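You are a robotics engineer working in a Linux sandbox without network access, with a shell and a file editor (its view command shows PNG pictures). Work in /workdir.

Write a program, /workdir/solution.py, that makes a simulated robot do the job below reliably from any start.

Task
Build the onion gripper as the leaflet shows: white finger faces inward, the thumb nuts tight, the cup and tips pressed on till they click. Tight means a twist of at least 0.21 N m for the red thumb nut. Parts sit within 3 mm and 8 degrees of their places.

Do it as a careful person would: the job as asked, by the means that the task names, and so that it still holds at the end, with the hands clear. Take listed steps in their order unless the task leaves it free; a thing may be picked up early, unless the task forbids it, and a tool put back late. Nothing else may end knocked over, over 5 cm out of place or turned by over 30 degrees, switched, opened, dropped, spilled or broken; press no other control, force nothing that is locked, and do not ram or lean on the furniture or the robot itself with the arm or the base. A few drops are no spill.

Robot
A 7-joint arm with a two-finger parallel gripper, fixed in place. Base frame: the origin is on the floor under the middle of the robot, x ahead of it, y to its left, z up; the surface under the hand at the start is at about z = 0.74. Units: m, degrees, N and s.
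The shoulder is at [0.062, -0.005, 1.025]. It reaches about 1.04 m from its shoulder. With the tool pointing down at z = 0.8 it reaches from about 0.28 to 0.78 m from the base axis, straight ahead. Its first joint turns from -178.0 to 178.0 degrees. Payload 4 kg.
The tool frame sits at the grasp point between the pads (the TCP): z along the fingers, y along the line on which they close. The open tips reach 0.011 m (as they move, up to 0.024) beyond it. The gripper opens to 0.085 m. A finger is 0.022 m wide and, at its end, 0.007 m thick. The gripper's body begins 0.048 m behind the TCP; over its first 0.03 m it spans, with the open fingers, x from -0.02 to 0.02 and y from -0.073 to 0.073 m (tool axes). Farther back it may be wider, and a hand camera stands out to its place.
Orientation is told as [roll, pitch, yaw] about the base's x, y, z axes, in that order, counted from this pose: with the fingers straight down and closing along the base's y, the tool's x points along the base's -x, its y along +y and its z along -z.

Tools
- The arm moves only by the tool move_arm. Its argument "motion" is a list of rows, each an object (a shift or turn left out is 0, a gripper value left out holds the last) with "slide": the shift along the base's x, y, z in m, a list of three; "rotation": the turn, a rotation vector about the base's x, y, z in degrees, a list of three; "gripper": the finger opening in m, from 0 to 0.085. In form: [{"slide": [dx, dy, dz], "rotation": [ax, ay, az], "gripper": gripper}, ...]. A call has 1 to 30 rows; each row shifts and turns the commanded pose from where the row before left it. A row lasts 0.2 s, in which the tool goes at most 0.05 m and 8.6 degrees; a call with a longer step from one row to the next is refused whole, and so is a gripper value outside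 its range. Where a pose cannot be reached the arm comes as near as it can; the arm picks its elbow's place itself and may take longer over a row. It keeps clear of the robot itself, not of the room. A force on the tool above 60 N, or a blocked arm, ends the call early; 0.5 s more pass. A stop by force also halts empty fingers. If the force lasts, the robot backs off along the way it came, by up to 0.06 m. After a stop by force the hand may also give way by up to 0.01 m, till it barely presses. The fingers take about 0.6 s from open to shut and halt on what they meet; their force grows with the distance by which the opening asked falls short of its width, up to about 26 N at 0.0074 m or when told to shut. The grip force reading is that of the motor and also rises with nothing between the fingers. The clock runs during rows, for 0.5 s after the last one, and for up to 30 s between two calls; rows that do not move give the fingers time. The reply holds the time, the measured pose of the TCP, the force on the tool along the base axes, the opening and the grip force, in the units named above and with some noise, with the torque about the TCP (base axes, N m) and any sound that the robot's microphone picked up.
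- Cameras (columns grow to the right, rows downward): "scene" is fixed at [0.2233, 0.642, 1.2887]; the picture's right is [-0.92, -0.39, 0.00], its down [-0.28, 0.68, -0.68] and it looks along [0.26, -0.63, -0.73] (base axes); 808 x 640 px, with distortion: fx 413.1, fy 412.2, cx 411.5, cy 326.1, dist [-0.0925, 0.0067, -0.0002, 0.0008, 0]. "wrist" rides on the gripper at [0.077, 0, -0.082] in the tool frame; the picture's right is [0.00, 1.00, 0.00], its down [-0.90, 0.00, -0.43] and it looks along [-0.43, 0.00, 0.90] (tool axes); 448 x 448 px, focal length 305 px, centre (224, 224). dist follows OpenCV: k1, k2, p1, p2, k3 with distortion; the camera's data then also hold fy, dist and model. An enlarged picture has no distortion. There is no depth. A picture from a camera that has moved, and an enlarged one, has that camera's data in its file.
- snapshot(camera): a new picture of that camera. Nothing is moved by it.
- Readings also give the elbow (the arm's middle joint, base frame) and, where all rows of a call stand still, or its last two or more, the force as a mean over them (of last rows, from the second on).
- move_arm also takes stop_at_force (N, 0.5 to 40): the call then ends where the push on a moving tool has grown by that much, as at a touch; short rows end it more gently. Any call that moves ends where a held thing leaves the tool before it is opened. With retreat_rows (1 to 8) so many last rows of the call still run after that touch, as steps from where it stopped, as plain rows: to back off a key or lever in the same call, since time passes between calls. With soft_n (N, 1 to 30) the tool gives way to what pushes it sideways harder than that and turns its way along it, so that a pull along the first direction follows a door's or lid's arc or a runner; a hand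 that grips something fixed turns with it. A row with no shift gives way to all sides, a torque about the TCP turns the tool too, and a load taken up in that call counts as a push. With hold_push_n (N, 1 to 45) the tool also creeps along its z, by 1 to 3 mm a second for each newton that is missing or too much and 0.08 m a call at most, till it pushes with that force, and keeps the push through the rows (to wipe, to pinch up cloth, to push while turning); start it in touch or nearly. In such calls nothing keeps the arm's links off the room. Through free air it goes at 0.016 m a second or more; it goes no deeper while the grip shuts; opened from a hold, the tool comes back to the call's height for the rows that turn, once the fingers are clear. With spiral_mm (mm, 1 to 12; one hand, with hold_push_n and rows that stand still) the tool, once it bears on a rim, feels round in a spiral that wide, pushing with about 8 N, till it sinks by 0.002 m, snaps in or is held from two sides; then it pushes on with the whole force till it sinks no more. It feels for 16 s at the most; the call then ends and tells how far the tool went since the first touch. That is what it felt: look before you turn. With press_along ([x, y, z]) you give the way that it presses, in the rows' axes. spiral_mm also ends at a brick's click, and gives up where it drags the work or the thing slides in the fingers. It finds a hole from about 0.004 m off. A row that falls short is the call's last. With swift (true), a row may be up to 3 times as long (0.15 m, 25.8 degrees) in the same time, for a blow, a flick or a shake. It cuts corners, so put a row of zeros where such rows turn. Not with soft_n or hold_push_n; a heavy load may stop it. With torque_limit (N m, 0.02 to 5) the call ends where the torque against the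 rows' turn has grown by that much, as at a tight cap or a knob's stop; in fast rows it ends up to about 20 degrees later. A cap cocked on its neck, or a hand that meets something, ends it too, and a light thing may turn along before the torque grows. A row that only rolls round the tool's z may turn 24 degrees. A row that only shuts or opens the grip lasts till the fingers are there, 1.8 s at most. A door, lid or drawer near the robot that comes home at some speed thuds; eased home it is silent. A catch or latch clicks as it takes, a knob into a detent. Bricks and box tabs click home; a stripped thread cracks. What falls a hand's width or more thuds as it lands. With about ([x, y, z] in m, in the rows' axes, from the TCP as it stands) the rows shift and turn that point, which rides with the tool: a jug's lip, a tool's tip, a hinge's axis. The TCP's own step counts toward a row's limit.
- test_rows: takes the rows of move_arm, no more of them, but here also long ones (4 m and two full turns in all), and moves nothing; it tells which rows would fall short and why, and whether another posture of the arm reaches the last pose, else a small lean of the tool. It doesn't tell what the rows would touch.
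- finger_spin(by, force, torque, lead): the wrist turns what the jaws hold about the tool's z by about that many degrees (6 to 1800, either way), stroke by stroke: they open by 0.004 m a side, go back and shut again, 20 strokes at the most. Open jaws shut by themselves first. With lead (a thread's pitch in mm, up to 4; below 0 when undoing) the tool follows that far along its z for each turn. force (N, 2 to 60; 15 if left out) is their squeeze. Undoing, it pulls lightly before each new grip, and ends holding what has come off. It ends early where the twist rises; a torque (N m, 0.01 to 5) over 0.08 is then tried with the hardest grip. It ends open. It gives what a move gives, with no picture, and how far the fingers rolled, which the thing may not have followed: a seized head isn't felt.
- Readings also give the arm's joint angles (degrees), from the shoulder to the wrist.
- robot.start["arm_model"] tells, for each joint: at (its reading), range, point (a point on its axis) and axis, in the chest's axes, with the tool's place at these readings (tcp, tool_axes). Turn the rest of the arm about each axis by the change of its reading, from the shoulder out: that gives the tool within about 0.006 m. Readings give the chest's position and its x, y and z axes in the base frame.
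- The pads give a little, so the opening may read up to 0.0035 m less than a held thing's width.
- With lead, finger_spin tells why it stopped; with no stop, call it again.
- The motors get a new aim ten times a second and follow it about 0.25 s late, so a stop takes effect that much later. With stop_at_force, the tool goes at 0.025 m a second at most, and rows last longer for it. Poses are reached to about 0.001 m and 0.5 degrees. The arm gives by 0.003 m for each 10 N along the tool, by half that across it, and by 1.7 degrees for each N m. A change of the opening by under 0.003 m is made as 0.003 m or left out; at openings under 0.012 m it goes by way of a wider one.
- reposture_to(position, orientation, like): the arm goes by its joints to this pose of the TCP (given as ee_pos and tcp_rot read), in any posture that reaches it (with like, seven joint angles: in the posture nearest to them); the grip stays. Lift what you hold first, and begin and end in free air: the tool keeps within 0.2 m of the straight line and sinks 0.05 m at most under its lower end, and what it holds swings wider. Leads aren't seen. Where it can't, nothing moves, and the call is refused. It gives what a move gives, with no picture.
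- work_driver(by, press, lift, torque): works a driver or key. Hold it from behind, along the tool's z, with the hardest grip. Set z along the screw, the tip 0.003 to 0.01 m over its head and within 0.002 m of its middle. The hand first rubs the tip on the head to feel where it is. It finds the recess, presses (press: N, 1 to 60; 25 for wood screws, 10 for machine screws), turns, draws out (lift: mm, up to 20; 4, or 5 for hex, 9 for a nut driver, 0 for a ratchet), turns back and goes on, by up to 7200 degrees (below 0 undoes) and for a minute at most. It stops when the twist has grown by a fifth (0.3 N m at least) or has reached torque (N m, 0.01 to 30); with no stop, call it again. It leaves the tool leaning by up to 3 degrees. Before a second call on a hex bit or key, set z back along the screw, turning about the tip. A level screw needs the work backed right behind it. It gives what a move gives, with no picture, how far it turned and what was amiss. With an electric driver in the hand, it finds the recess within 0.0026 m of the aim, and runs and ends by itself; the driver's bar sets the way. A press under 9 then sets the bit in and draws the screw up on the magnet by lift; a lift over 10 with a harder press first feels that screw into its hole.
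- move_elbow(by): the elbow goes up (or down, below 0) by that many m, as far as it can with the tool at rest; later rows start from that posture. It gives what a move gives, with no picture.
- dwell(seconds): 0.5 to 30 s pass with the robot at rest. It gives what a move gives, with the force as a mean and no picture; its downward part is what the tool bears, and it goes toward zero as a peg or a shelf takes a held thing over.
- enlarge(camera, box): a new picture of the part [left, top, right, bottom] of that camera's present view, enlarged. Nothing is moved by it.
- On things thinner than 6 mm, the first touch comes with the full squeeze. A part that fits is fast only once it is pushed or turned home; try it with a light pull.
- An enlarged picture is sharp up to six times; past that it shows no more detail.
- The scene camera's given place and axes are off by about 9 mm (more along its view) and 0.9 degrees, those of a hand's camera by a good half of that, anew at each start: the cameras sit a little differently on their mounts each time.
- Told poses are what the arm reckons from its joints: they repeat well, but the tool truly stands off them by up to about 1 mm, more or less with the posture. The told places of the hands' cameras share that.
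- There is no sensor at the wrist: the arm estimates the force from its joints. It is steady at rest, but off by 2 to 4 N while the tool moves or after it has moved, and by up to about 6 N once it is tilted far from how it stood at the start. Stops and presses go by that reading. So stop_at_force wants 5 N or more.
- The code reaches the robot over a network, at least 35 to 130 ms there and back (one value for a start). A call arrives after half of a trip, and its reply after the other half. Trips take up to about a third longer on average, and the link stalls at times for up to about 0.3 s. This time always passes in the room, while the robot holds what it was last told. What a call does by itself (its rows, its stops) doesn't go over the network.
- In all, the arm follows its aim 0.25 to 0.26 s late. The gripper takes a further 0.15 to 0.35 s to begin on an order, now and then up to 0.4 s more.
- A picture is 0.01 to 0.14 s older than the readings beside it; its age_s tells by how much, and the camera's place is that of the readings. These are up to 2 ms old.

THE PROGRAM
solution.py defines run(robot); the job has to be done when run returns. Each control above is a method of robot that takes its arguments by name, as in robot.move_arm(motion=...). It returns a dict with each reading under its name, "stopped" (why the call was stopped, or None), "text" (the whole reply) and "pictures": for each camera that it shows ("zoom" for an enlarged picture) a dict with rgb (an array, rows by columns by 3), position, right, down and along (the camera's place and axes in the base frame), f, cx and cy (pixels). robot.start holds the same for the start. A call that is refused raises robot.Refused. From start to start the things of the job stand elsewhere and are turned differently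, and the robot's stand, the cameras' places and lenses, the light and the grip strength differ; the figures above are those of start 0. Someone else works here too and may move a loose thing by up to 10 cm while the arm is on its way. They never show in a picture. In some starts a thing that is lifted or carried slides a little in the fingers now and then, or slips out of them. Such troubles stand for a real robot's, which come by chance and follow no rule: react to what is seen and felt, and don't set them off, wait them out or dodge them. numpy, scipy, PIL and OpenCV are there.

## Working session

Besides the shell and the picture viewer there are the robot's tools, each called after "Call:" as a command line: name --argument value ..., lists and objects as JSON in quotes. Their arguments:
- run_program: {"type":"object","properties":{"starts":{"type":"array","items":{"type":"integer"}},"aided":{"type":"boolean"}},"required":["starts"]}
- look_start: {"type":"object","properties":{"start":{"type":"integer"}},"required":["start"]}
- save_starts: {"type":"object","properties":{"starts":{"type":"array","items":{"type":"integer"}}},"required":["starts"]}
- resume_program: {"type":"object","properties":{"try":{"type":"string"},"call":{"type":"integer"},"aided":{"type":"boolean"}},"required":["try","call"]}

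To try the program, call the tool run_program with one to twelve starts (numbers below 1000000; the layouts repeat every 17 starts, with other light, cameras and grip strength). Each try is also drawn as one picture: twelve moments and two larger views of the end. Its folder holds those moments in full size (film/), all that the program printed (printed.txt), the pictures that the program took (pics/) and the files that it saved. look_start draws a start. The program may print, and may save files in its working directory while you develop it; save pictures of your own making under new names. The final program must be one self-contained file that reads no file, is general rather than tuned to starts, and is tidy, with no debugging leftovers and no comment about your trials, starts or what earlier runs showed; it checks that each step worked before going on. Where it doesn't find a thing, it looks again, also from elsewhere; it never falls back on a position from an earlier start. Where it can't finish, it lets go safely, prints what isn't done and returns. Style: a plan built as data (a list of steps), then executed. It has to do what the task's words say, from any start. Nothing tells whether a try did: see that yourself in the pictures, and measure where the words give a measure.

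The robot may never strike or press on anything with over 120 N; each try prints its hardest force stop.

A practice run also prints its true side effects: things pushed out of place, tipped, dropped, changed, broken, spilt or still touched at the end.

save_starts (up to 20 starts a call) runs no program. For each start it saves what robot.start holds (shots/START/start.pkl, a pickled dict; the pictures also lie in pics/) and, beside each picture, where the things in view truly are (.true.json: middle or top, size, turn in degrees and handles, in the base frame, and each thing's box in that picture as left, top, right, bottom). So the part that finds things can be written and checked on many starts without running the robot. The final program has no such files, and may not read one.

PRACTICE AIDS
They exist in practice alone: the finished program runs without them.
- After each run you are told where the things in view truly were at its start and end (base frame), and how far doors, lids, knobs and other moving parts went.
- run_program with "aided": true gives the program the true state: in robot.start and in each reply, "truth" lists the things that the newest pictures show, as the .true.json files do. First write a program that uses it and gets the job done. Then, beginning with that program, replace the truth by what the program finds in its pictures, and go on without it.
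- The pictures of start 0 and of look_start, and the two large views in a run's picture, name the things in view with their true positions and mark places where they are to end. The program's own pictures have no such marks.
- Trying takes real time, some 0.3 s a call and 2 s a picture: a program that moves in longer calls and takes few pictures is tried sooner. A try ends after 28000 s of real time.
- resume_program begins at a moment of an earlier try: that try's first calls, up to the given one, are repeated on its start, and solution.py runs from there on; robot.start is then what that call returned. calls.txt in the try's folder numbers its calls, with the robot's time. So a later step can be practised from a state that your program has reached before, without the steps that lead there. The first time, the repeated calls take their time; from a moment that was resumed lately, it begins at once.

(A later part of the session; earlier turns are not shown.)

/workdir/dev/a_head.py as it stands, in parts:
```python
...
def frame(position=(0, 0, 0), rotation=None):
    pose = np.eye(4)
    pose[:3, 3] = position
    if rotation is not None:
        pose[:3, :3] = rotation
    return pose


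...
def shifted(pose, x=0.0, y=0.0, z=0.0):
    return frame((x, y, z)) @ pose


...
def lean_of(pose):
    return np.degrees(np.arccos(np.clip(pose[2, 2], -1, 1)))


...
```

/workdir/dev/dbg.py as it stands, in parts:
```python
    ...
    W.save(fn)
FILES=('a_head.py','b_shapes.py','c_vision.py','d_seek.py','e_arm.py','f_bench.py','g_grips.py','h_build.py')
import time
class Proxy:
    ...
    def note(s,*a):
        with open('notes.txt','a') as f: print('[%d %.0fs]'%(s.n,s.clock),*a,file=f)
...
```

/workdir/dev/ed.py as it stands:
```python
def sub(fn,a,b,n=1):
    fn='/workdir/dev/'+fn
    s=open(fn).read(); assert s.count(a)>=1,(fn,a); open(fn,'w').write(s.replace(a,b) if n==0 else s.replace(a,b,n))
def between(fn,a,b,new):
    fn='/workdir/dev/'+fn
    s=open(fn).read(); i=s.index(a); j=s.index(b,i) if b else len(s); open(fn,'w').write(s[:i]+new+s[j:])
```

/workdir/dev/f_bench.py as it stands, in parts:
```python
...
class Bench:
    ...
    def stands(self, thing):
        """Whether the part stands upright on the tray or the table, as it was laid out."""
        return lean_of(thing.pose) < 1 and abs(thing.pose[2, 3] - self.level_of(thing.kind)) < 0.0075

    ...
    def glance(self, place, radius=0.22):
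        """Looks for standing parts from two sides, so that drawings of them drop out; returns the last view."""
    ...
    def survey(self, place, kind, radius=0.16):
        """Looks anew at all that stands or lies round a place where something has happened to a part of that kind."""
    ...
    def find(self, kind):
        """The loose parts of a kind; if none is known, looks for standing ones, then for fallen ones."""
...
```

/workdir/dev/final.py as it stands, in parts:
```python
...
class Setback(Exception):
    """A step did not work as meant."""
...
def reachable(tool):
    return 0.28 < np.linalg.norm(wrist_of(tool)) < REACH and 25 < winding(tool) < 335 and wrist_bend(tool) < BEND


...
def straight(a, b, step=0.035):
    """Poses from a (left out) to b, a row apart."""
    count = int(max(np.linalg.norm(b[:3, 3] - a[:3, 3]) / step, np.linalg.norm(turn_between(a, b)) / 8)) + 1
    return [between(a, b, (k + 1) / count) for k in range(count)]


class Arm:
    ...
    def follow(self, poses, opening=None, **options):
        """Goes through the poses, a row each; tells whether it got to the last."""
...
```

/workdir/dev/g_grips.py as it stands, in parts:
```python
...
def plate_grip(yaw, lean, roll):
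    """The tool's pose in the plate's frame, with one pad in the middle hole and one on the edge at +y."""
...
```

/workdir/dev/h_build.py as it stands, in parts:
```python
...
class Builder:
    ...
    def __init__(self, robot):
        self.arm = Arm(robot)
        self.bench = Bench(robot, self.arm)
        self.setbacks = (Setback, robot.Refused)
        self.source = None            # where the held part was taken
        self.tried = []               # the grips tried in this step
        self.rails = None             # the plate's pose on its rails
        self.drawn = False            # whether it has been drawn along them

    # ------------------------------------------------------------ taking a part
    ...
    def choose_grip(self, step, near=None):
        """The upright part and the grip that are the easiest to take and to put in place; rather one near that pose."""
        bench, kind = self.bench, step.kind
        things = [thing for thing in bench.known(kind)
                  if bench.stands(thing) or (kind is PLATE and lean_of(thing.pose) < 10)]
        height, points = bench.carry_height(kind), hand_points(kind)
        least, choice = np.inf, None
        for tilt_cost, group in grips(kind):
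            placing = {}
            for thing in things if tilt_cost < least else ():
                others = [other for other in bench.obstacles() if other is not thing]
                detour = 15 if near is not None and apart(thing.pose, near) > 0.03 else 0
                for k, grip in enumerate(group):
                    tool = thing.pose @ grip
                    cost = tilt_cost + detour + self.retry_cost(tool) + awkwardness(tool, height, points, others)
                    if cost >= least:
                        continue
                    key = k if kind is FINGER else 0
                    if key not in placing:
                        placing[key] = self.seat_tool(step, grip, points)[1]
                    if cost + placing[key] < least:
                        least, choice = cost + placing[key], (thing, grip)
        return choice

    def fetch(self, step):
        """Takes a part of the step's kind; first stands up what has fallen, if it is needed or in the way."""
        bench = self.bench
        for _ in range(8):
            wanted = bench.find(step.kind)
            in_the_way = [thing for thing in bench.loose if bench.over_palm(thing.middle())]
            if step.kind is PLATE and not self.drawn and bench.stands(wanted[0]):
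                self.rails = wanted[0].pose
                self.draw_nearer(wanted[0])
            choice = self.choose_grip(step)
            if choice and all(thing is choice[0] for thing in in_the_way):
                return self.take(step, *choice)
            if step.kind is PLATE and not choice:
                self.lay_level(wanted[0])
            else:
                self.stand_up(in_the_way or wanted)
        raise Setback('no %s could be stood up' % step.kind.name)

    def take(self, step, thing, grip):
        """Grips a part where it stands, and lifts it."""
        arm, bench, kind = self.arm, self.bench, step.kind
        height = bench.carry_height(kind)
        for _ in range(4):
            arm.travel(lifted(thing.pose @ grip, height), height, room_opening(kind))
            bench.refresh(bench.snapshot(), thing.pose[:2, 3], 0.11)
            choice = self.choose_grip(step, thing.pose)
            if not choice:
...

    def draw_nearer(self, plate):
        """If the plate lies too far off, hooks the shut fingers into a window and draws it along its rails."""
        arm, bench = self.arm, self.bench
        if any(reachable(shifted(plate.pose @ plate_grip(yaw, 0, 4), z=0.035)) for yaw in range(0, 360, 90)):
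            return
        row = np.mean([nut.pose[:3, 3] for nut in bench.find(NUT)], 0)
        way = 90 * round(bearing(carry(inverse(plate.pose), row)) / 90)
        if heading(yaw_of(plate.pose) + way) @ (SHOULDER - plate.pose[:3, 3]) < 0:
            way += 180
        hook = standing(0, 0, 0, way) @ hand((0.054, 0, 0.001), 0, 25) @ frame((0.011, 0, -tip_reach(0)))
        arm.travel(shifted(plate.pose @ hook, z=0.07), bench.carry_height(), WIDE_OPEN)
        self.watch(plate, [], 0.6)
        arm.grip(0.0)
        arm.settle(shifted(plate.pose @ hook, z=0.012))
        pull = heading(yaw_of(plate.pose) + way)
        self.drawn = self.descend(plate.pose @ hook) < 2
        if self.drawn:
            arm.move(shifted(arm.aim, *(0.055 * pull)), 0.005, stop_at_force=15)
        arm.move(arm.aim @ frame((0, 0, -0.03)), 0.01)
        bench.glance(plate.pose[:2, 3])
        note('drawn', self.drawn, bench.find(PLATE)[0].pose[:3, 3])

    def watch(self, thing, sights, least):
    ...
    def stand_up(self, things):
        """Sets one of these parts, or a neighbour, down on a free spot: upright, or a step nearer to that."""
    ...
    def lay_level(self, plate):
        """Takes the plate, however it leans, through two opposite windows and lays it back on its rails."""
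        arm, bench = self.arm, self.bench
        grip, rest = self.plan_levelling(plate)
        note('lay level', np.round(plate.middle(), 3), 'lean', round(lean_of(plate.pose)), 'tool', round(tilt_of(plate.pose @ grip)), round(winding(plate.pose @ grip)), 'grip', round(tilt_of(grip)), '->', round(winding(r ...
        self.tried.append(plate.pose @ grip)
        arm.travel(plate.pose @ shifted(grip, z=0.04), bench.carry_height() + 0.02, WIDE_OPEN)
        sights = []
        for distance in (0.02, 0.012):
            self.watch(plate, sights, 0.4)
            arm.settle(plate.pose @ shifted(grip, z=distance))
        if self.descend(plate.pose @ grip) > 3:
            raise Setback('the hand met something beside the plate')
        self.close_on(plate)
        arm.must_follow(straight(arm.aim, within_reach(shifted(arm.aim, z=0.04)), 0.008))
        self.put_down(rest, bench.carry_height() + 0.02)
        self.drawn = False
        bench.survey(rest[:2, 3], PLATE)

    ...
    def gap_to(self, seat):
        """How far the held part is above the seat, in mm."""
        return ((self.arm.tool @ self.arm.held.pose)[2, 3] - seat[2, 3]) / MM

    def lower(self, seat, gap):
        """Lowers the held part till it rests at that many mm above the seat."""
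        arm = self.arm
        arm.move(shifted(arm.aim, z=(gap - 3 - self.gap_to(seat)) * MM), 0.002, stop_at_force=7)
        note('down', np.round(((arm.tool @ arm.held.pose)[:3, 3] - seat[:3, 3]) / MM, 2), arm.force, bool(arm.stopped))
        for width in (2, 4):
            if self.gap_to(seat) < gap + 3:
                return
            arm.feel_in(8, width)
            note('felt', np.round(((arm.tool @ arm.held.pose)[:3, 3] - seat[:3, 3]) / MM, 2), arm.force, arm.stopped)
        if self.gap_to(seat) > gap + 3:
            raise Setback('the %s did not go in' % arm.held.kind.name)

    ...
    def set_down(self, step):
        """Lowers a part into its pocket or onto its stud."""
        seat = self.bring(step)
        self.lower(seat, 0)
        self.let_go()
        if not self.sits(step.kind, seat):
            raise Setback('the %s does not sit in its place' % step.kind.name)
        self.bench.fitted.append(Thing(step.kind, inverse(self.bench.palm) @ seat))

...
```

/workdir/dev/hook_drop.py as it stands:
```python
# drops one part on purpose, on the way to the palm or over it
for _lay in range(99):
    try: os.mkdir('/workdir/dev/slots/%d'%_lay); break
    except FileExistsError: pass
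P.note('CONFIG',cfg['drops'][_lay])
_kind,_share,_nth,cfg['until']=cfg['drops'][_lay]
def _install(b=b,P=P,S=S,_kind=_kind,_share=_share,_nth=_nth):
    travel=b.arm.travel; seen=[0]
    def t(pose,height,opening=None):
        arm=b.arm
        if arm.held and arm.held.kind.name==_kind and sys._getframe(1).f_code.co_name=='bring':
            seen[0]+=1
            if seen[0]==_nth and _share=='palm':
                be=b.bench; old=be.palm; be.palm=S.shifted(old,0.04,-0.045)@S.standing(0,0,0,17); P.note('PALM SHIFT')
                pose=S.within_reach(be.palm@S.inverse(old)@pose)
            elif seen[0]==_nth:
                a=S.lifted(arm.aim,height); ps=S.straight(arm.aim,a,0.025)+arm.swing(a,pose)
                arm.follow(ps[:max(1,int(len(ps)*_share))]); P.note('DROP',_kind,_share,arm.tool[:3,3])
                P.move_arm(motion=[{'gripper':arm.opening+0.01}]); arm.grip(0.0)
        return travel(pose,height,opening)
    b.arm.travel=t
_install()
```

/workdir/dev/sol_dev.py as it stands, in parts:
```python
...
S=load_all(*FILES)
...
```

```bash
cd /workdir; python3 - <<'E'
import sys; sys.path.insert(0,'/workdir/dev')
from ed import *
between('h_build.py','            if step.kind is PLATE and not self.drawn and bench.stands(wanted[0]):','    def take(self','''            choice = self.choose_grip(step)
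            if step.kind is PLATE and self.shift_plate(wanted[0], choice):
                continue
            if choice and all(thing is choice[0] for thing in in_the_way):
                return self.take(step, *choice)
            self.stand_up(in_the_way or wanted)
        raise Setback('no %s could be brought into reach' % step.kind.name)

''')
between('h_build.py','    def draw_nearer(self, plate):','        row = np.mean','''    def shift_plate(self, plate, choice):
        """Shifts the plate if it leans or lies too far off for a good grip; tells whether it had to."""
        if self.bench.stands(plate):
            self.rails = plate.pose
            near = any(reachable(shifted(plate.pose @ plate_grip(yaw, 0, 4), z=0.035)) for yaw in range(0, 360, 90))
            if not choice or not (near or self.drawn):
                self.draw_nearer(plate)
                return True
        elif not choice:
            self.lay_level(plate)
            return True
        return False

    def draw_nearer(self, plate):
        """Hooks the shut fingers into one of the plate's windows and draws it along its rails."""
        arm, bench = self.arm, self.bench
''')
sub('h_build.py',"""        bench.glance(plate.pose[:2, 3])
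        note('drawn', self.drawn, bench.find(PLATE)[0].pose[:3, 3])
""","""        note('drawn', self.drawn)
        bench.survey(plate.pose[:2, 3], PLATE)
""")
sub('h_build.py',"        self.drawn = False\n        bench.survey(rest","        bench.survey(rest")
sub('h_build.py',"lean_of(thing.pose) < 10)]","lean_of(thing.pose) < 12)]")
sub('h_build.py',"def lower(self, seat, gap):\n        \"\"\"Lowers the held part till it rests at that many mm above the seat.\"\"\"","def lower(self, seat, gap, slack=3):\n        \"\"\"Lowers the held part till it rests at that many mm above the seat, or by the slack higher.\"\"\"")
sub('h_build.py',"            if self.gap_to(seat) < gap + 3:","            if self.gap_to(seat) < gap + slack:")
sub('h_build.py',"        if self.gap_to(seat) > gap + 3:","        if self.gap_to(seat) > gap + slack:")
sub('h_build.py',"        self.lower(seat, 0)\n","        self.lower(seat, 0, max(3, step.entry / 6))\n")
E
echo "{'state':'/workdir/runs/043_start37/setback318.pkl','recover':1,'until':12}" > dev/cfg.txt
```

```text
(no output)
```

Call:
resume_program --try "043_start37" --call 318

```text
start 37: the program ran to its end; ended at 487 s after 95 calls; force stops 0; side effects: none; picture: runs/046_start37/film.png
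truly, at the start (base frame, m): gripper palm middle [0.568, 0.239, 0.774], turned 148.0 degrees; bellows finger middle [0.385, 0.573, 0.791], turned 52.0 degrees; bellows finger middle [0.467, 0.519, 0.791], turned -134.0 degrees; bellows finger middle [0.488, 0.474, 0.791], turned -46.0 degrees; bellows finger middle [0.532, 0.43, 0.791], turned -46.0 degrees; spacer sleeve middle [0.693, 0.111, 0.751], turned -45.0 degrees; spacer sleeve middle [0.737, 0.067, 0.751], turned -45.0 degrees; spacer sleeve middle [0.792, 0.029, 0.751], turned 38.0 degrees; spacer sleeve middle [0.824, -0.021, 0.751], turned -45.0 degrees; suction stem middle [0.447, 0.613, 0.771], turned -22.0 degrees; clamp plate middle [0.846, 0.133, 0.761], turned -45.0 degrees; red thumb nut middle [0.652, 0.07, 0.752], turned -45.0 degrees; finger tip middle [0.302, 0.466, 0.756], turned -46.0 degrees; red thumb nut middle [0.696, 0.026, 0.752], turned -45.0 degrees; finger tip middle [0.373, 0.419, 0.756], turned 78.0 degrees; red thumb nut middle [0.74, -0.018, 0.752], turned -45.0 degrees
truly, at the end (base frame, m): gripper palm middle [0.568, 0.239, 0.774], turned 148.0 degrees; bellows finger middle [0.526, 0.266, 0.811], turned 58.0 degrees; bellows finger middle [0.542, 0.197, 0.811], turned 148.0 degrees; bellows finger middle [0.61, 0.212, 0.811], turned -122.0 degrees; bellows finger middle [0.595, 0.281, 0.811], turned -32.0 degrees; suction stem middle [0.567, 0.239, 0.795], turned -54.0 degrees; clamp plate middle [0.568, 0.239, 0.793], turned 58.0 degrees; red thumb nut middle [0.652, 0.07, 0.752], turned -45.0 degrees; finger tip middle [0.302, 0.466, 0.756], turned -46.0 degrees; red thumb nut middle [0.696, 0.026, 0.752], turned -45.0 degrees; finger tip middle [0.373, 0.419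, 0.756], turned 78.0 degrees; red thumb nut middle [0.74, -0.018, 0.752], turned -45.0 degrees; finger tip middle [0.388, 0.377, 0.756], turned -46.0 degrees; red thumb nut middle [0.783, -0.062, 0.752], turned -45.0 degrees; finger tip middle [0.431, 0.332, 0.756], turned -46.0 degrees; suction cup middle [0.45, 0.41, 0.759], turned -46.0 degrees
real 79 cpu 18
```

```bash
cd /workdir; cut -c1-170 $(ls -d runs/046*)/notes.txt | head -50
```

```text
[318 0s] STATE state10.pkl call 318
[318 0s] ===== plate on
[318 0s] STATE setback318.pkl call 318
[322 369s] palm near [0.568  0.2385 0.7399] -32.1 0.68
[323 369s] confirm plate [-0.29  0.15 -3.  ] 0.2 0.18
[331 377s] confirm plate [2.42 1.19 2.28] -0.0 0.29
[344 393s] studied plate [537.1 315.  812.7] lean 51 118 0.9
[344 393s] guess tip 0.96 [0.433 0.331 0.744]
[352 404s] studied tip [431.6 332.1 755.9] lean 0 0 0.84
[352 404s] guess tip 0.0 [0.363 0.053 0.756]
[352 404s] lay level [0.537 0.315 0.813] lean 51 tool 7 265 grip 45 -> 231
[354 412s] watch A plate [537.5 312.6 810.7] -52.4 single [ 0.  -0.  -0.1] 1.0
[360 416s] watch B plate [537.6 312.6 810.6] -52.4 single [ 0.1  0.1 -0.1] 1.0
[365 422s] gripped plate 0.08 38.3 lean 7.1
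[383 452s] studied plate [812.2  96.7 761.4] lean 0 0 0.82
[383 452s] guess tip 0.0 [ 0.604 -0.098  0.756]
[386 459s] watch A plate [812.   96.9 758.4] 135.2 single [-0.  -0.1  0.3] 1.0
[389 462s] watch B plate [812.   96.8 758.6] 135.2 single [ 0.2 -0.   0.1] 1.0
[396 470s] gripped plate 0.0629 39.5 lean 2.8
[397 470s] held plate [-0.2  -0.3  -0.39  0.18  0.04 -0.02] 1.0 0.0629
[400 475s] palm [-0.09  0.32  0.1 ] -0.02 1.0
[403 478s] held plate [ 0.06 -0.06 -0.05 -0.   -0.02  0.  ] 0.96 0.0629
[404 479s] settled [-3.600e-01 -2.000e-02  7.223e+01] [-0.05  0.06 -0.09]
[405 482s] lowered 50.1 [-0.2 -1.5 -4.9] None
[406 482s] held plate [ 0.02 -0.    0.   -0.01  0.02 -0.01] 0.96 0.0629
[407 483s] lowered 44.3 [ 0.5 -1.4 -4.1] None
[408 483s] held plate [ 0.03  0.06 -0.11 -0.04 -0.08 -0.01] 0.82 0.0629
[411 486s] STATE state11.pkl call 411
[411 486s] ===== plate down
[412 486s] confirm plate [-0.14  0.08  0.42 -0.03  0.15 -0.22] 0.96
[413 487s] STATE state12.pkl call 413
```

```bash
cd /workdir; python3 - <<'E'
import sys; sys.path.insert(0,'/workdir/dev')
from ed import *
sub('hook_drop.py',"                arm.follow(ps[:max(1,int(len(ps)*_share))])","                if _share>1: ps+=S.straight(ps[-1],ps[-1]@S.frame((0,0.12*(_share-1),0)))\n                arm.follow(ps[:max(1,int(len(ps)*_share))])")
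E
rm -rf dev/slots; mkdir dev/slots; echo "{'hook':'/workdir/dev/hook_drop.py','drops':[('plate',s,1,12) for s in (0.5,0.6,0.7,0.8,0.9,1.0,1.3,1.6,1.8,2.0,0.75,0.95)]}" > dev/cfg.txt
```

```text
(no output)
```

Call:
run_program --starts '[34,35,36,38,39,40,41,44,45,46,47,50]'

```text
start 34: the program ran to its end; ended at 871 s after 572 calls; force stops 0; side effects: none; picture: runs/047_start34/film.png
truly, at the start (base frame, m): gripper palm middle [0.466, 0.235, 0.774], turned -60.0 degrees; bellows finger middle [0.314, 0.528, 0.791], turned 67.0 degrees; bellows finger middle [0.218, 0.472, 0.791], turned -65.0 degrees; bellows finger middle [0.34, 0.473, 0.791], turned -40.0 degrees; bellows finger middle [0.387, 0.433, 0.791], turned -40.0 degrees; spacer sleeve middle [0.551, 0.111, 0.751], turned -45.0 degrees; spacer sleeve middle [0.595, 0.067, 0.751], turned -45.0 degrees; spacer sleeve middle [0.622, 0.039, 0.751], turned -150.0 degrees; spacer sleeve middle [0.683, -0.021, 0.751], turned -45.0 degrees; suction stem middle [0.301, 0.589, 0.771], turned -46.0 degrees; clamp plate middle [0.705, 0.133, 0.761], turned -45.0 degrees; red thumb nut middle [0.511, 0.069, 0.752], turned -45.0 degrees; finger tip middle [0.276, 0.455, 0.756], turned 131.0 degrees; red thumb nut middle [0.554, 0.026, 0.752], turned -45.0 degrees; finger tip middle [0.194, 0.52, 0.756], turned -85.0 degrees; red thumb nut middle [0.598, -0.018, 0.752], turned -45.0 degrees
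truly, at the end (base frame, m): gripper palm middle [0.466, 0.235, 0.774], turned -60.0 degrees; bellows finger middle [0.463, 0.271, 0.787], turned 51.0 degrees; bellows finger middle [0.423, 0.21, 0.811], turned 120.0 degrees; bellows finger middle [0.491, 0.192, 0.811], turned -150.0 degrees; bellows finger middle [0.51, 0.26, 0.811], turned -60.0 degrees; spacer sleeve middle [0.387, 0.257, 0.783], turned -90.0 degrees; spacer sleeve middle [0.488, 0.314, 0.783], turned -15.0 degrees; suction stem middle [0.466, 0.235, 0.795], turned -90.0 degrees; clamp plate middle [0.467, 0.235, 0.799], turned 120.0 degrees; red thumb nut middle [0.511, 0.069, 0.752], turned -45.0 degrees; finger tip middle [0.273, 0.457, 0.756], turned 135.0 degrees; finger tip middle [0.194, 0.52, 0.756], turned -85.0 degrees; red thumb nut middle [0.598, -0.018, 0.752], turned -45.0 degrees; finger tip middle [0.249, 0.367, 0.756], turned -40.0 degrees; red thumb nut middle [0.642, -0.062, 0.752], turned -45.0 degrees; finger tip middle [0.297, 0.326, 0.756], turned -40.0 degrees
sleeve 2 on: the sleeve does not stand as it seemed to
plate on: the plate slipped out of the hand
plate on: the plate did not go over the fingers
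plate down: the plate does not lie on the sleeves
plate down: the plate does not lie on the sleeves
plate down: the plate does not lie on the sleeves
plate down: the plate does not lie on the sleeves
plate down: the plate does not lie on the sleeves
plate down: the plate does not lie on the sleeves
GAVE UP at plate down
real 681 cpu 89

start 35: the program ran to its end; ended at 440 s after 361 calls; force stops 0; side effects: none; picture: runs/047_start35/film.png
truly, at the start (base frame, m): gripper palm middle [0.458, 0.256, 0.774], turned -164.0 degrees; bellows finger middle [0.291, 0.625, 0.791], turned 50.0 degrees; bellows finger middle [0.318, 0.543, 0.791], turned 146.0 degrees; bellows finger middle [0.386, 0.505, 0.791], turned -45.0 degrees; bellows finger middle [0.43, 0.461, 0.791], turned -45.0 degrees; spacer sleeve middle [0.587, 0.146, 0.751], turned -45.0 degrees; spacer sleeve middle [0.631, 0.102, 0.751], turned -45.0 degrees; spacer sleeve middle [0.65, 0.066, 0.751], turned -71.0 degrees; spacer sleeve middle [0.718, 0.014, 0.751], turned -45.0 degrees; suction stem middle [0.237, 0.524, 0.775], turned -102.0 degrees; clamp plate middle [0.74, 0.168, 0.761], turned -45.0 degrees; red thumb nut middle [0.546, 0.105, 0.752], turned -45.0 degrees; finger tip middle [0.326, 0.484, 0.756], turned -156.0 degrees; red thumb nut middle [0.59, 0.061, 0.752], turned -45.0 degrees; finger tip middle [0.217, 0.462, 0.756], turned -78.0 degrees; red thumb nut middle [0.634, 0.017, 0.752], turned -45.0 degrees
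truly, at the end (base frame, m): gripper palm middle [0.458, 0.256, 0.774], turned -164.0 degrees; bellows finger middle [0.444, 0.304, 0.811], turned 16.0 degrees; bellows finger middle [0.41, 0.243, 0.811], turned 106.0 degrees; bellows finger middle [0.472, 0.209, 0.811], turned -163.0 degrees; bellows finger middle [0.506, 0.271, 0.811], turned -73.0 degrees; spacer sleeve middle [0.53, 0.218, 0.783], turned -72.0 degrees; suction stem middle [0.458, 0.256, 0.795], turned -145.0 degrees; clamp plate middle [0.459, 0.256, 0.793], turned -164.0 degrees; red thumb nut middle [0.546, 0.105, 0.752], turned -45.0 degrees; finger tip middle [0.327, 0.484, 0.756], turned -156.0 degrees; red thumb nut middle [0.59, 0.061, 0.752], turned -45.0 degrees; finger tip middle [0.217, 0.462, 0.756], turned -78.0 degrees; red thumb nut middle [0.634, 0.017, 0.752], turned -45.0 degrees; finger tip middle [0.287, 0.406, 0.756], turned -45.0 degrees; red thumb nut middle [0.677, -0.027, 0.752], turned -45.0 degrees; finger tip middle [0.331, 0.362, 0.756], turned -45.0 degrees
plate on: the plate slipped out of the hand
real 356 cpu 44

start 36: the program ran to its end; ended at 1199 s after 933 calls; force stops 0; side effects: none; picture: runs/047_start36/film.png
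truly, at the start (base frame, m): gripper palm middle [0.571, 0.299, 0.774], turned 29.0 degrees; bellows finger middle [0.256, 0.5, 0.791], turned -88.0 degrees; bellows finger middle [0.435, 0.586, 0.791], turned -71.0 degrees; bellows finger middle [0.449, 0.523, 0.791], turned -43.0 degrees; bellows finger middle [0.494, 0.481, 0.791], turned -43.0 degrees; spacer sleeve middle [0.658, 0.146, 0.751], turned -45.0 degrees; spacer sleeve middle [0.701, 0.102, 0.751], turned -45.0 degrees; spacer sleeve middle [0.732, 0.042, 0.751], turned -68.0 degrees; spacer sleeve middle [0.809, -0.008, 0.751], turned 71.0 degrees; suction stem middle [0.292, 0.537, 0.775], turned 142.0 degrees; clamp plate middle [0.811, 0.168, 0.761], turned -45.0 degrees; red thumb nut middle [0.617, 0.105, 0.752], turned -45.0 degrees; finger tip middle [0.369, 0.488, 0.756], turned 48.0 degrees; red thumb nut middle [0.66, 0.061, 0.752], turned -45.0 degrees; finger tip middle [0.354, 0.583, 0.756], turned 0.0 degrees; red thumb nut middle [0.704, 0.017, 0.752], turned -45.0 degrees
truly, at the end (base frame, m): gripper palm middle [0.571, 0.299, 0.774], turned 29.0 degrees; bellows finger middle [0.528, 0.275, 0.811], turned 119.0 degrees; bellows finger middle [0.596, 0.255, 0.811], turned -151.0 degrees; bellows finger middle [0.542, 0.339, 0.813], turned 29.0 degrees; bellows finger middle [0.617, 0.341, 0.817], turned -60.0 degrees; spacer sleeve middle [0.593, 0.378, 0.783], turned -32.0 degrees; spacer sleeve middle [0.492, 0.322, 0.783], turned -34.0 degrees; spacer sleeve middle [0.548, 0.22, 0.783], turned -71.0 degrees; spacer sleeve middle [0.649, 0.277, 0.783], turned 142.0 degrees; suction stem middle [0.571, 0.299, 0.795], turned 110.0 degrees; clamp plate middle [0.617,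 0.337, 0.807], turned 16.0 degrees; red thumb nut middle [0.617, 0.105, 0.752], turned -45.0 degrees; finger tip middle [0.369, 0.488, 0.756], turned 48.0 degrees; red thumb nut middle [0.661, 0.061, 0.752], turned -45.0 degrees; finger tip middle [0.354, 0.583, 0.756], turned 0.0 degrees; red thumb nut middle [0.705, 0.017, 0.752], turned -45.0 degrees
sleeve 4 on: the sleeve is not gripped squarely
plate on: the plate slipped out of the hand
plate on: no plate was found
plate on: no plate was found
plate on: no plate was found
plate on: no plate was found
plate on: no plate was found
GAVE UP at plate on
real 894 cpu 207

start 38: the program ran to its end; ended at 497 s after 398 calls; force stops 0; side effects: none; picture: runs/047_start38/film.png
truly, at the start (base frame, m): gripper palm middle [0.411, 0.217, 0.774], turned -76.0 degrees; bellows finger middle [0.263, 0.557, 0.791], turned -45.0 degrees; bellows finger middle [0.336, 0.523, 0.791], turned 27.0 degrees; bellows finger middle [0.351, 0.47, 0.791], turned -45.0 degrees; bellows finger middle [0.394, 0.426, 0.791], turned -45.0 degrees; spacer sleeve middle [0.551, 0.111, 0.751], turned -45.0 degrees; spacer sleeve middle [0.595, 0.067, 0.751], turned -45.0 degrees; spacer sleeve middle [0.609, 0.024, 0.751], turned 73.0 degrees; spacer sleeve middle [0.683, -0.041, 0.751], turned 118.0 degrees; suction stem middle [0.244, 0.504, 0.775], turned -121.0 degrees; clamp plate middle [0.705, 0.133, 0.761], turned -45.0 degrees; red thumb nut middle [0.511, 0.069, 0.752], turned -45.0 degrees; finger tip middle [0.237, 0.445, 0.756], turned 94.0 degrees; red thumb nut middle [0.554, 0.026, 0.752], turned -45.0 degrees; finger tip middle [0.173, 0.479, 0.756], turned -175.0 degrees; red thumb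 nut middle [0.598, -0.018, 0.752], turned -45.0 degrees
truly, at the end (base frame, m): gripper palm middle [0.411, 0.217, 0.774], turned -76.0 degrees; bellows finger middle [0.422, 0.169, 0.811], turned -166.0 degrees; bellows finger middle [0.399, 0.266, 0.811], turned 15.0 degrees; bellows finger middle [0.459, 0.229, 0.811], turned -76.0 degrees; bellows finger middle [0.362, 0.205, 0.811], turned 103.0 degrees; spacer sleeve middle [0.48, 0.175, 0.783], turned 51.0 degrees; suction stem middle [0.41, 0.217, 0.795], turned -167.0 degrees; clamp plate middle [0.411, 0.217, 0.793], turned -77.0 degrees; red thumb nut middle [0.511, 0.07, 0.752], turned -45.0 degrees; finger tip middle [0.237, 0.445, 0.756], turned 94.0 degrees; red thumb nut middle [0.554, 0.026, 0.752], turned -45.0 degrees; finger tip middle [0.173, 0.479, 0.756], turned -175.0 degrees; red thumb nut middle [0.598, -0.018, 0.752], turned -45.0 degrees; finger tip middle [0.252, 0.371, 0.756], turned -45.0 degrees; red thumb nut middle [0.642, -0.062, 0.752], turned -45.0 degrees; finger tip middle [0.295, 0.327, 0.756], turned -45.0 degrees
finger 4 in: the finger is not gripped squarely
plate on: the plate slipped out of the hand
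real 424 cpu 61

start 39: the program ran to its end; ended at 426 s after 364 calls; force stops 0; side effects: none; picture: runs/047_start39/film.png
truly, at the start (base frame, m): gripper palm middle [0.596, 0.298, 0.774], turned -40.0 degrees; bellows finger middle [0.327, 0.565, 0.791], turned -30.0 degrees; bellows finger middle [0.416, 0.567, 0.791], turned -39.0 degrees; bellows finger middle [0.465, 0.528, 0.791], turned -39.0 degrees; bellows finger middle [0.513, 0.49, 0.791], turned -39.0 degrees; spacer sleeve middle [0.658, 0.146, 0.751], turned -45.0 degrees; spacer sleeve middle [0.701, 0.102, 0.751], turned -45.0 degrees; spacer sleeve middle [0.745, 0.058, 0.751], turned -45.0 degrees; spacer sleeve middle [0.789, 0.014, 0.751], turned -45.0 degrees; suction stem middle [0.386, 0.531, 0.775], turned -19.0 degrees; clamp plate middle [0.811, 0.168, 0.761], turned -45.0 degrees; red thumb nut middle [0.617, 0.105, 0.752], turned -45.0 degrees; finger tip middle [0.379, 0.47, 0.756], turned 77.0 degrees; red thumb nut middle [0.66, 0.061, 0.752], turned -45.0 degrees; finger tip middle [0.316, 0.497, 0.756], turned 20.0 degrees; red thumb nut middle [0.704, 0.017, 0.752], turned -45.0 degrees
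truly, at the end (base frame, m): gripper palm middle [0.596, 0.298, 0.774], turned -40.0 degrees; bellows finger middle [0.557, 0.33, 0.811], turned 50.0 degrees; bellows finger middle [0.564, 0.26, 0.811], turned 141.0 degrees; bellows finger middle [0.634, 0.266, 0.811], turned -129.0 degrees; bellows finger middle [0.628, 0.337, 0.811], turned -40.0 degrees; suction stem middle [0.596, 0.298, 0.795], turned -14.0 degrees; clamp plate middle [0.596, 0.298, 0.793], turned 141.0 degrees; red thumb nut middle [0.617, 0.105, 0.752], turned -45.0 degrees; finger tip middle [0.379, 0.47, 0.756], turned 77.0 degrees; red thumb nut middle [0.66, 0.061, 0.752], turned -45.0 degrees; finger tip middle [0.316, 0.497, 0.756], turned 20.0 degrees; red thumb nut middle [0.704, 0.017, 0.752], turned -45.0 degrees; finger tip middle [0.378, 0.419, 0.756], turned -39.0 degrees; red thumb nut middle [0.748, -0.027, 0.752], turned -45.0 degrees; finger tip middle [0.426, 0.38, 0.756], turned -39.0 degrees; suction cup middle [0.435, 0.46, 0.759], turned -39.0 degrees
plate on: the plate slipped out of the hand
real 356 cpu 47

start 40: the program ran to its end; ended at 447 s after 372 calls; force stops 0; side effects: none; picture: runs/047_start40/film.png
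truly, at the start (base frame, m): gripper palm middle [0.458, 0.213, 0.774], turned -56.0 degrees; bellows finger middle [0.369, 0.513, 0.791], turned 115.0 degrees; bellows finger middle [0.292, 0.534, 0.791], turned -98.0 degrees; bellows finger middle [0.413, 0.471, 0.791], turned -47.0 degrees; bellows finger middle [0.455, 0.425, 0.791], turned -47.0 degrees; spacer sleeve middle [0.623, 0.108, 0.751], turned -43.0 degrees; spacer sleeve middle [0.669, 0.065, 0.751], turned -43.0 degrees; spacer sleeve middle [0.701, 0.053, 0.751], turned 23.0 degrees; spacer sleeve middle [0.759, -0.019, 0.751], turned -43.0 degrees; suction stem middle [0.305, 0.481, 0.775], turned -47.0 degrees; clamp plate middle [0.776, 0.135, 0.761], turned -43.0 degrees; red thumb nut middle [0.584, 0.066, 0.752], turned -43.0 degrees; finger tip middle [0.253, 0.5, 0.756], turned 165.0 degrees; red thumb nut middle [0.629, 0.023, 0.752], turned -43.0 degrees; finger tip middle [0.317, 0.433, 0.756], turned 56.0 degrees; red thumb nut middle [0.674, -0.019, 0.752], turned -43.0 degrees
truly, at the end (base frame, m): gripper palm middle [0.458, 0.213, 0.774], turned -56.0 degrees; bellows finger middle [0.43, 0.253, 0.811], turned 35.0 degrees; bellows finger middle [0.417, 0.185, 0.811], turned 124.0 degrees; bellows finger middle [0.486, 0.171, 0.811], turned -146.0 degrees; bellows finger middle [0.499, 0.24, 0.811], turned -56.0 degrees; suction stem middle [0.458, 0.213, 0.795], turned -88.0 degrees; clamp plate middle [0.458, 0.212, 0.793], turned 124.0 degrees; red thumb nut middle [0.584, 0.066, 0.752], turned -43.0 degrees; finger tip middle [0.253, 0.5, 0.756], turned 165.0 degrees; red thumb nut middle [0.629, 0.023, 0.752], turned -43.0 degrees; finger tip middle [0.317, 0.434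, 0.756], turned 56.0 degrees; red thumb nut middle [0.674, -0.019, 0.752], turned -43.0 degrees; finger tip middle [0.311, 0.376, 0.756], turned -47.0 degrees; red thumb nut middle [0.72, -0.062, 0.752], turned -43.0 degrees; finger tip middle [0.353, 0.33, 0.756], turned -47.0 degrees; suction cup middle [0.373, 0.408, 0.759], turned -47.0 degrees
plate on: the plate slipped out of the hand
real 354 cpu 40

start 41: the program ran to its end; ended at 378 s after 328 calls; force stops 0; side effects: none; picture: runs/047_start41/film.png
truly, at the start (base frame, m): gripper palm middle [0.515, 0.166, 0.774], turned 78.0 degrees; bellows finger middle [0.366, 0.493, 0.791], turned -144.0 degrees; bellows finger middle [0.3, 0.446, 0.791], turned -59.0 degrees; bellows finger middle [0.455, 0.43, 0.791], turned -45.0 degrees; bellows finger middle [0.499, 0.386, 0.791], turned -45.0 degrees; spacer sleeve middle [0.658, 0.075, 0.751], turned -45.0 degrees; spacer sleeve middle [0.701, 0.031, 0.751], turned -45.0 degrees; spacer sleeve middle [0.745, -0.012, 0.751], turned -45.0 degrees; spacer sleeve middle [0.816, -0.066, 0.751], turned -55.0 degrees; suction stem middle [0.347, 0.406, 0.775], turned 152.0 degrees; clamp plate middle [0.811, 0.097, 0.761], turned -45.0 degrees; red thumb nut middle [0.617, 0.034, 0.752], turned -45.0 degrees; finger tip middle [0.268, 0.418, 0.756], turned -45.0 degrees; red thumb nut middle [0.66, -0.01, 0.752], turned -45.0 degrees; finger tip middle [0.296, 0.386, 0.756], turned -150.0 degrees; red thumb nut middle [0.704, -0.053, 0.752], turned -45.0 degrees
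truly, at the end (base frame, m): gripper palm middle [0.515, 0.166, 0.774], turned 78.0 degrees; bellows finger middle [0.467, 0.177, 0.811], turned 78.0 degrees; bellows finger middle [0.506, 0.117, 0.811], turned 168.0 degrees; bellows finger middle [0.565, 0.156, 0.811], turned -102.0 degrees; bellows finger middle [0.526, 0.215, 0.811], turned -12.0 degrees; spacer sleeve middle [0.56, 0.098, 0.783], turned -47.0 degrees; suction stem middle [0.515, 0.166, 0.795], turned 80.0 degrees; clamp plate middle [0.515, 0.166, 0.793], turned -11.0 degrees; red thumb nut middle [0.617, 0.034, 0.752], turned -45.0 degrees; finger tip middle [0.268, 0.418, 0.756], turned -45.0 degrees; red thumb nut middle [0.661, -0.01, 0.752], turned -45.0 degrees; finger tip middle [0.296, 0.386, 0.756], turned -150.0 degrees; red thumb nut middle [0.704, -0.054, 0.752], turned -45.0 degrees; finger tip middle [0.356, 0.331, 0.756], turned -45.0 degrees; red thumb nut middle [0.748, -0.097, 0.752], turned -45.0 degrees; finger tip middle [0.4, 0.287, 0.756], turned -45.0 degrees
plate on: the plate slipped out of the hand
real 315 cpu 36

start 44: the program ran to its end; ended at 379 s after 304 calls; force stops 0; side effects: none; picture: runs/047_start44/film.png
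truly, at the start (base frame, m): gripper palm middle [0.548, 0.135, 0.774], turned 37.0 degrees; bellows finger middle [0.445, 0.473, 0.787], turned -28.0 degrees; bellows finger middle [0.392, 0.398, 0.791], turned -164.0 degrees; bellows finger middle [0.457, 0.364, 0.791], turned -45.0 degrees; bellows finger middle [0.5, 0.32, 0.791], turned -45.0 degrees; spacer sleeve middle [0.658, 0.005, 0.751], turned -45.0 degrees; spacer sleeve middle [0.701, -0.039, 0.751], turned -45.0 degrees; spacer sleeve middle [0.804, -0.153, 0.751], turned 88.0 degrees; spacer sleeve middle [0.711, -0.075, 0.751], turned -150.0 degrees; suction stem middle [0.315, 0.373, 0.775], turned -4.0 degrees; clamp plate middle [0.811, 0.026, 0.761], turned -45.0 degrees; red thumb nut middle [0.617, -0.037, 0.752], turned -45.0 degrees; finger tip middle [0.27, 0.352, 0.756], turned -45.0 degrees; red thumb nut middle [0.66, -0.08, 0.752], turned -45.0 degrees; finger tip middle [0.365, 0.332, 0.756], turned 95.0 degrees; red thumb nut middle [0.704, -0.124, 0.752], turned -45.0 degrees
truly, at the end (base frame, m): gripper palm middle [0.548, 0.135, 0.774], turned 37.0 degrees; bellows finger middle [0.578, 0.095, 0.811], turned -144.0 degrees; bellows finger middle [0.518, 0.175, 0.811], turned 38.0 degrees; bellows finger middle [0.589, 0.165, 0.811], turned -53.0 degrees; bellows finger middle [0.508, 0.105, 0.811], turned 127.0 degrees; suction stem middle [0.548, 0.135, 0.795], turned -42.0 degrees; clamp plate middle [0.548, 0.135, 0.793], turned 37.0 degrees; red thumb nut middle [0.617, -0.037, 0.752], turned -45.0 degrees; finger tip middle [0.27, 0.352, 0.756], turned -45.0 degrees; red thumb nut middle [0.66, -0.08, 0.752], turned -45.0 degrees; finger tip middle [0.365, 0.332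, 0.756], turned 95.0 degrees; red thumb nut middle [0.704, -0.124, 0.752], turned -45.0 degrees; finger tip middle [0.358, 0.265, 0.756], turned -45.0 degrees; red thumb nut middle [0.748, -0.168, 0.752], turned -45.0 degrees; finger tip middle [0.402, 0.221, 0.756], turned -45.0 degrees; suction cup middle [0.419, 0.299, 0.759], turned -45.0 degrees
plate on: the plate slipped out of the hand
real 318 cpu 29

start 45: the program ran to its end; ended at 466 s after 380 calls; force stops 0; side effects: none; picture: runs/047_start45/film.png
truly, at the start (base frame, m): gripper palm middle [0.59, 0.249, 0.774], turned -21.0 degrees; bellows finger middle [0.39, 0.55, 0.791], turned 0.0 degrees; bellows finger middle [0.433, 0.526, 0.791], turned -45.0 degrees; bellows finger middle [0.492, 0.47, 0.791], turned -45.0 degrees; bellows finger middle [0.536, 0.426, 0.791], turned -45.0 degrees; spacer sleeve middle [0.693, 0.111, 0.751], turned -45.0 degrees; spacer sleeve middle [0.737, 0.067, 0.751], turned -45.0 degrees; spacer sleeve middle [0.781, 0.023, 0.751], turned -45.0 degrees; spacer sleeve middle [0.856, -0.032, 0.751], turned 94.0 degrees; suction stem middle [0.384, 0.476, 0.775], turned -45.0 degrees; clamp plate middle [0.846, 0.133, 0.761], turned -45.0 degrees; red thumb nut middle [0.652, 0.07, 0.752], turned -45.0 degrees; finger tip middle [0.336, 0.498, 0.756], turned 24.0 degrees; red thumb nut middle [0.696, 0.026, 0.752], turned -45.0 degrees; finger tip middle [0.379, 0.417, 0.756], turned -153.0 degrees; red thumb nut middle [0.74, -0.018, 0.752], turned -45.0 degrees
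truly, at the end (base frame, m): gripper palm middle [0.59, 0.249, 0.774], turned -21.0 degrees; bellows finger middle [0.544, 0.267, 0.811], turned 69.0 degrees; bellows finger middle [0.572, 0.202, 0.811], turned 159.0 degrees; bellows finger middle [0.608, 0.296, 0.811], turned -21.0 degrees; bellows finger middle [0.636, 0.232, 0.811], turned -111.0 degrees; suction stem middle [0.589, 0.249, 0.795], turned -81.0 degrees; clamp plate middle [0.59, 0.249, 0.793], turned 159.0 degrees; red thumb nut middle [0.652, 0.07, 0.752], turned -45.0 degrees; finger tip middle [0.336, 0.498, 0.756], turned 24.0 degrees; red thumb nut middle [0.696, 0.026, 0.752], turned -45.0 degrees; finger tip middle [0.379, 0.417, 0.756], turned -153.0 degrees; red thumb nut middle [0.74, -0.018, 0.752], turned -45.0 degrees; finger tip middle [0.393, 0.371, 0.756], turned -45.0 degrees; red thumb nut middle [0.784, -0.062, 0.752], turned -45.0 degrees; finger tip middle [0.437, 0.327, 0.756], turned -45.0 degrees; suction cup middle [0.455, 0.405, 0.759], turned -45.0 degrees
plate on: the plate slipped out of the hand
real 375 cpu 39

start 46: the program ran to its end; ended at 776 s after 583 calls; force stops 0; side effects: none; picture: runs/047_start46/film.png
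truly, at the start (base frame, m): gripper palm middle [0.461, 0.28, 0.774], turned 146.0 degrees; bellows finger middle [0.292, 0.586, 0.791], turned 1.0 degrees; bellows finger middle [0.406, 0.605, 0.791], turned -57.0 degrees; bellows finger middle [0.421, 0.54, 0.791], turned -45.0 degrees; bellows finger middle [0.465, 0.497, 0.791], turned -45.0 degrees; spacer sleeve middle [0.611, 0.168, 0.751], turned -44.0 degrees; spacer sleeve middle [0.656, 0.125, 0.751], turned -44.0 degrees; spacer sleeve middle [0.678, 0.08, 0.751], turned 132.0 degrees; spacer sleeve middle [0.746, 0.04, 0.751], turned -44.0 degrees; suction stem middle [0.31, 0.52, 0.775], turned 170.0 degrees; clamp plate middle [0.764, 0.194, 0.761], turned -44.0 degrees; red thumb nut middle [0.571, 0.126, 0.752], turned -44.0 degrees; finger tip middle [0.361, 0.696, 0.752], turned -86.0 degrees; red thumb nut middle [0.616, 0.083, 0.752], turned -44.0 degrees; finger tip middle [0.314, 0.641, 0.756], turned -13.0 degrees; red thumb nut middle [0.661, 0.04, 0.752], turned -44.0 degrees
truly, at the end (base frame, m): gripper palm middle [0.461, 0.28, 0.774], turned 146.0 degrees; bellows finger middle [0.438, 0.295, 0.811], turned 55.0 degrees; bellows finger middle [0.433, 0.238, 0.811], turned 146.0 degrees; bellows finger middle [0.503, 0.252, 0.811], turned -124.0 degrees; bellows finger middle [0.49, 0.321, 0.811], turned -34.0 degrees; spacer sleeve middle [0.446, 0.36, 0.783], turned -28.0 degrees; spacer sleeve middle [0.542, 0.295, 0.783], turned -35.0 degrees; spacer sleeve middle [0.476, 0.2, 0.783], turned 113.0 degrees; spacer sleeve middle [0.381, 0.265, 0.783], turned -3.0 degrees; suction stem middle [0.462, 0.28, 0.795], turned 161.0 degrees; clamp plate middle [0.332, 0.36, 0.763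], turned 57.0 degrees; red thumb nut middle [0.571, 0.126, 0.752], turned -44.0 degrees; finger tip middle [0.361, 0.696, 0.752], turned -86.0 degrees; red thumb nut middle [0.616, 0.083, 0.752], turned -44.0 degrees; finger tip middle [0.314, 0.641, 0.756], turned -13.0 degrees; red thumb nut middle [0.661, 0.04, 0.752], turned -44.0 degrees
plate on: the plate slipped out of the hand
plate on: the plate did not go over the fingers
plate on: the plate did not go over the fingers
plate on: the plate did not go over the fingers
plate on: the plate did not go over the fingers
plate on: the plate did not go over the fingers
GAVE UP at plate on
real 622 cpu 106

start 47: the program ran to its end; ended at 1249 s after 989 calls; force stops 0; side effects: none; picture: runs/047_start47/film.png
truly, at the start (base frame, m): gripper palm middle [0.473, 0.261, 0.774], turned -165.0 degrees; bellows finger middle [0.302, 0.524, 0.791], turned 126.0 degrees; bellows finger middle [0.215, 0.545, 0.791], turned 45.0 degrees; bellows finger middle [0.346, 0.486, 0.791], turned -47.0 degrees; bellows finger middle [0.389, 0.441, 0.791], turned -47.0 degrees; spacer sleeve middle [0.551, 0.111, 0.751], turned -45.0 degrees; spacer sleeve middle [0.595, 0.067, 0.751], turned -45.0 degrees; spacer sleeve middle [0.639, 0.023, 0.751], turned -45.0 degrees; spacer sleeve middle [0.681, -0.046, 0.751], turned -133.0 degrees; suction stem middle [0.239, 0.496, 0.775], turned -47.0 degrees; clamp plate middle [0.705, 0.133, 0.761], turned -45.0 degrees; red thumb nut middle [0.511, 0.069, 0.752], turned -45.0 degrees; finger tip middle [0.266, 0.457, 0.756], turned 67.0 degrees; red thumb nut middle [0.554, 0.026, 0.752], turned -45.0 degrees; finger tip middle [0.19, 0.483, 0.756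], turned -37.0 degrees; red thumb nut middle [0.598, -0.018, 0.752], turned -45.0 degrees
truly, at the end (base frame, m): gripper palm middle [0.473, 0.261, 0.774], turned -165.0 degrees; bellows finger middle [0.425, 0.247, 0.811], turned 105.0 degrees; bellows finger middle [0.44, 0.347, 0.8], turned 31.0 degrees; bellows finger middle [0.486, 0.212, 0.811], turned -165.0 degrees; bellows finger middle [0.521, 0.273, 0.811], turned -74.0 degrees; spacer sleeve middle [0.513, 0.331, 0.783], turned -37.0 degrees; spacer sleeve middle [0.544, 0.22, 0.783], turned -95.0 degrees; spacer sleeve middle [0.401, 0.302, 0.783], turned 0.0 degrees; spacer sleeve middle [0.432, 0.189, 0.783], turned -103.0 degrees; suction stem middle [0.472, 0.261, 0.795], turned -107.0 degrees; clamp plate middle [0.445, 0.341, 0.797], turned -55.0 degrees; red thumb nut middle [0.511, 0.07, 0.752], turned -45.0 degrees; finger tip middle [0.266, 0.458, 0.756], turned 67.0 degrees; red thumb nut middle [0.554, 0.026, 0.752], turned -45.0 degrees; finger tip middle [0.19, 0.483, 0.756], turned -37.0 degrees; red thumb nut middle [0.598, -0.018, 0.752], turned -45.0 degrees
sleeve 4 on: the sleeve does not stand as it seemed to
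plate on: the plate slipped out of the hand
plate on: no plate was found
plate on: no plate was found
plate on: no plate was found
plate on: no plate was found
plate on: no plate was found
GAVE UP at plate on
real 997 cpu 260

start 50: the program ran to its end; ended at 574 s after 435 calls; force stops 0; side effects: none; picture: runs/047_start50/film.png
truly, at the start (base frame, m): gripper palm middle [0.583, 0.4, 0.774], turned -34.0 degrees; bellows finger middle [0.331, 0.655, 0.791], turned 53.0 degrees; bellows finger middle [0.421, 0.61, 0.791], turned -48.0 degrees; bellows finger middle [0.457, 0.576, 0.791], turned -45.0 degrees; bellows finger middle [0.5, 0.532, 0.791], turned -45.0 degrees; spacer sleeve middle [0.658, 0.217, 0.751], turned -45.0 degrees; spacer sleeve middle [0.701, 0.173, 0.751], turned -45.0 degrees; spacer sleeve middle [0.763, 0.107, 0.751], turned 116.0 degrees; spacer sleeve middle [0.789, 0.085, 0.751], turned -45.0 degrees; suction stem middle [0.278, 0.598, 0.775], turned 61.0 degrees; clamp plate middle [0.811, 0.239, 0.761], turned -45.0 degrees; red thumb nut middle [0.617, 0.176, 0.752], turned -45.0 degrees; finger tip middle [0.343, 0.527, 0.756], turned 153.0 degrees; red thumb nut middle [0.66, 0.132, 0.752], turned -45.0 degrees; finger tip middle [0.408, 0.68, 0.756], turned -112.0 degrees; red thumb nut middle [0.704, 0.088, 0.752], turned -45.0 degrees
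truly, at the end (base frame, m): gripper palm middle [0.583, 0.4, 0.774], turned -34.0 degrees; bellows finger middle [0.556, 0.358, 0.811], turned -34.0 degrees; bellows finger middle [0.542, 0.427, 0.811], turned 56.0 degrees; bellows finger middle [0.611, 0.441, 0.811], turned -34.0 degrees; bellows finger middle [0.625, 0.372, 0.811], turned -124.0 degrees; spacer sleeve middle [0.664, 0.415, 0.783], turned -25.0 degrees; suction stem middle [0.583, 0.399, 0.795], turned 27.0 degrees; clamp plate middle [0.583, 0.399, 0.793], turned -124.0 degrees; red thumb nut middle [0.616, 0.176, 0.752], turned -45.0 degrees; finger tip middle [0.343, 0.527, 0.756], turned 153.0 degrees; red thumb nut middle [0.66, 0.132, 0.752], turned -45.0 degrees; finger tip middle [0.408, 0.68, 0.756], turned -112.0 degrees; red thumb nut middle [0.704, 0.088, 0.752], turned -45.0 degrees; finger tip middle [0.358, 0.477, 0.756], turned -45.0 degrees; red thumb nut middle [0.748, 0.044, 0.752], turned -45.0 degrees; finger tip middle [0.401, 0.433, 0.756], turned -45.0 degrees
finger 1 in: the finger is not gripped squarely
plate on: the plate slipped out of the hand
real 470 cpu 65
```

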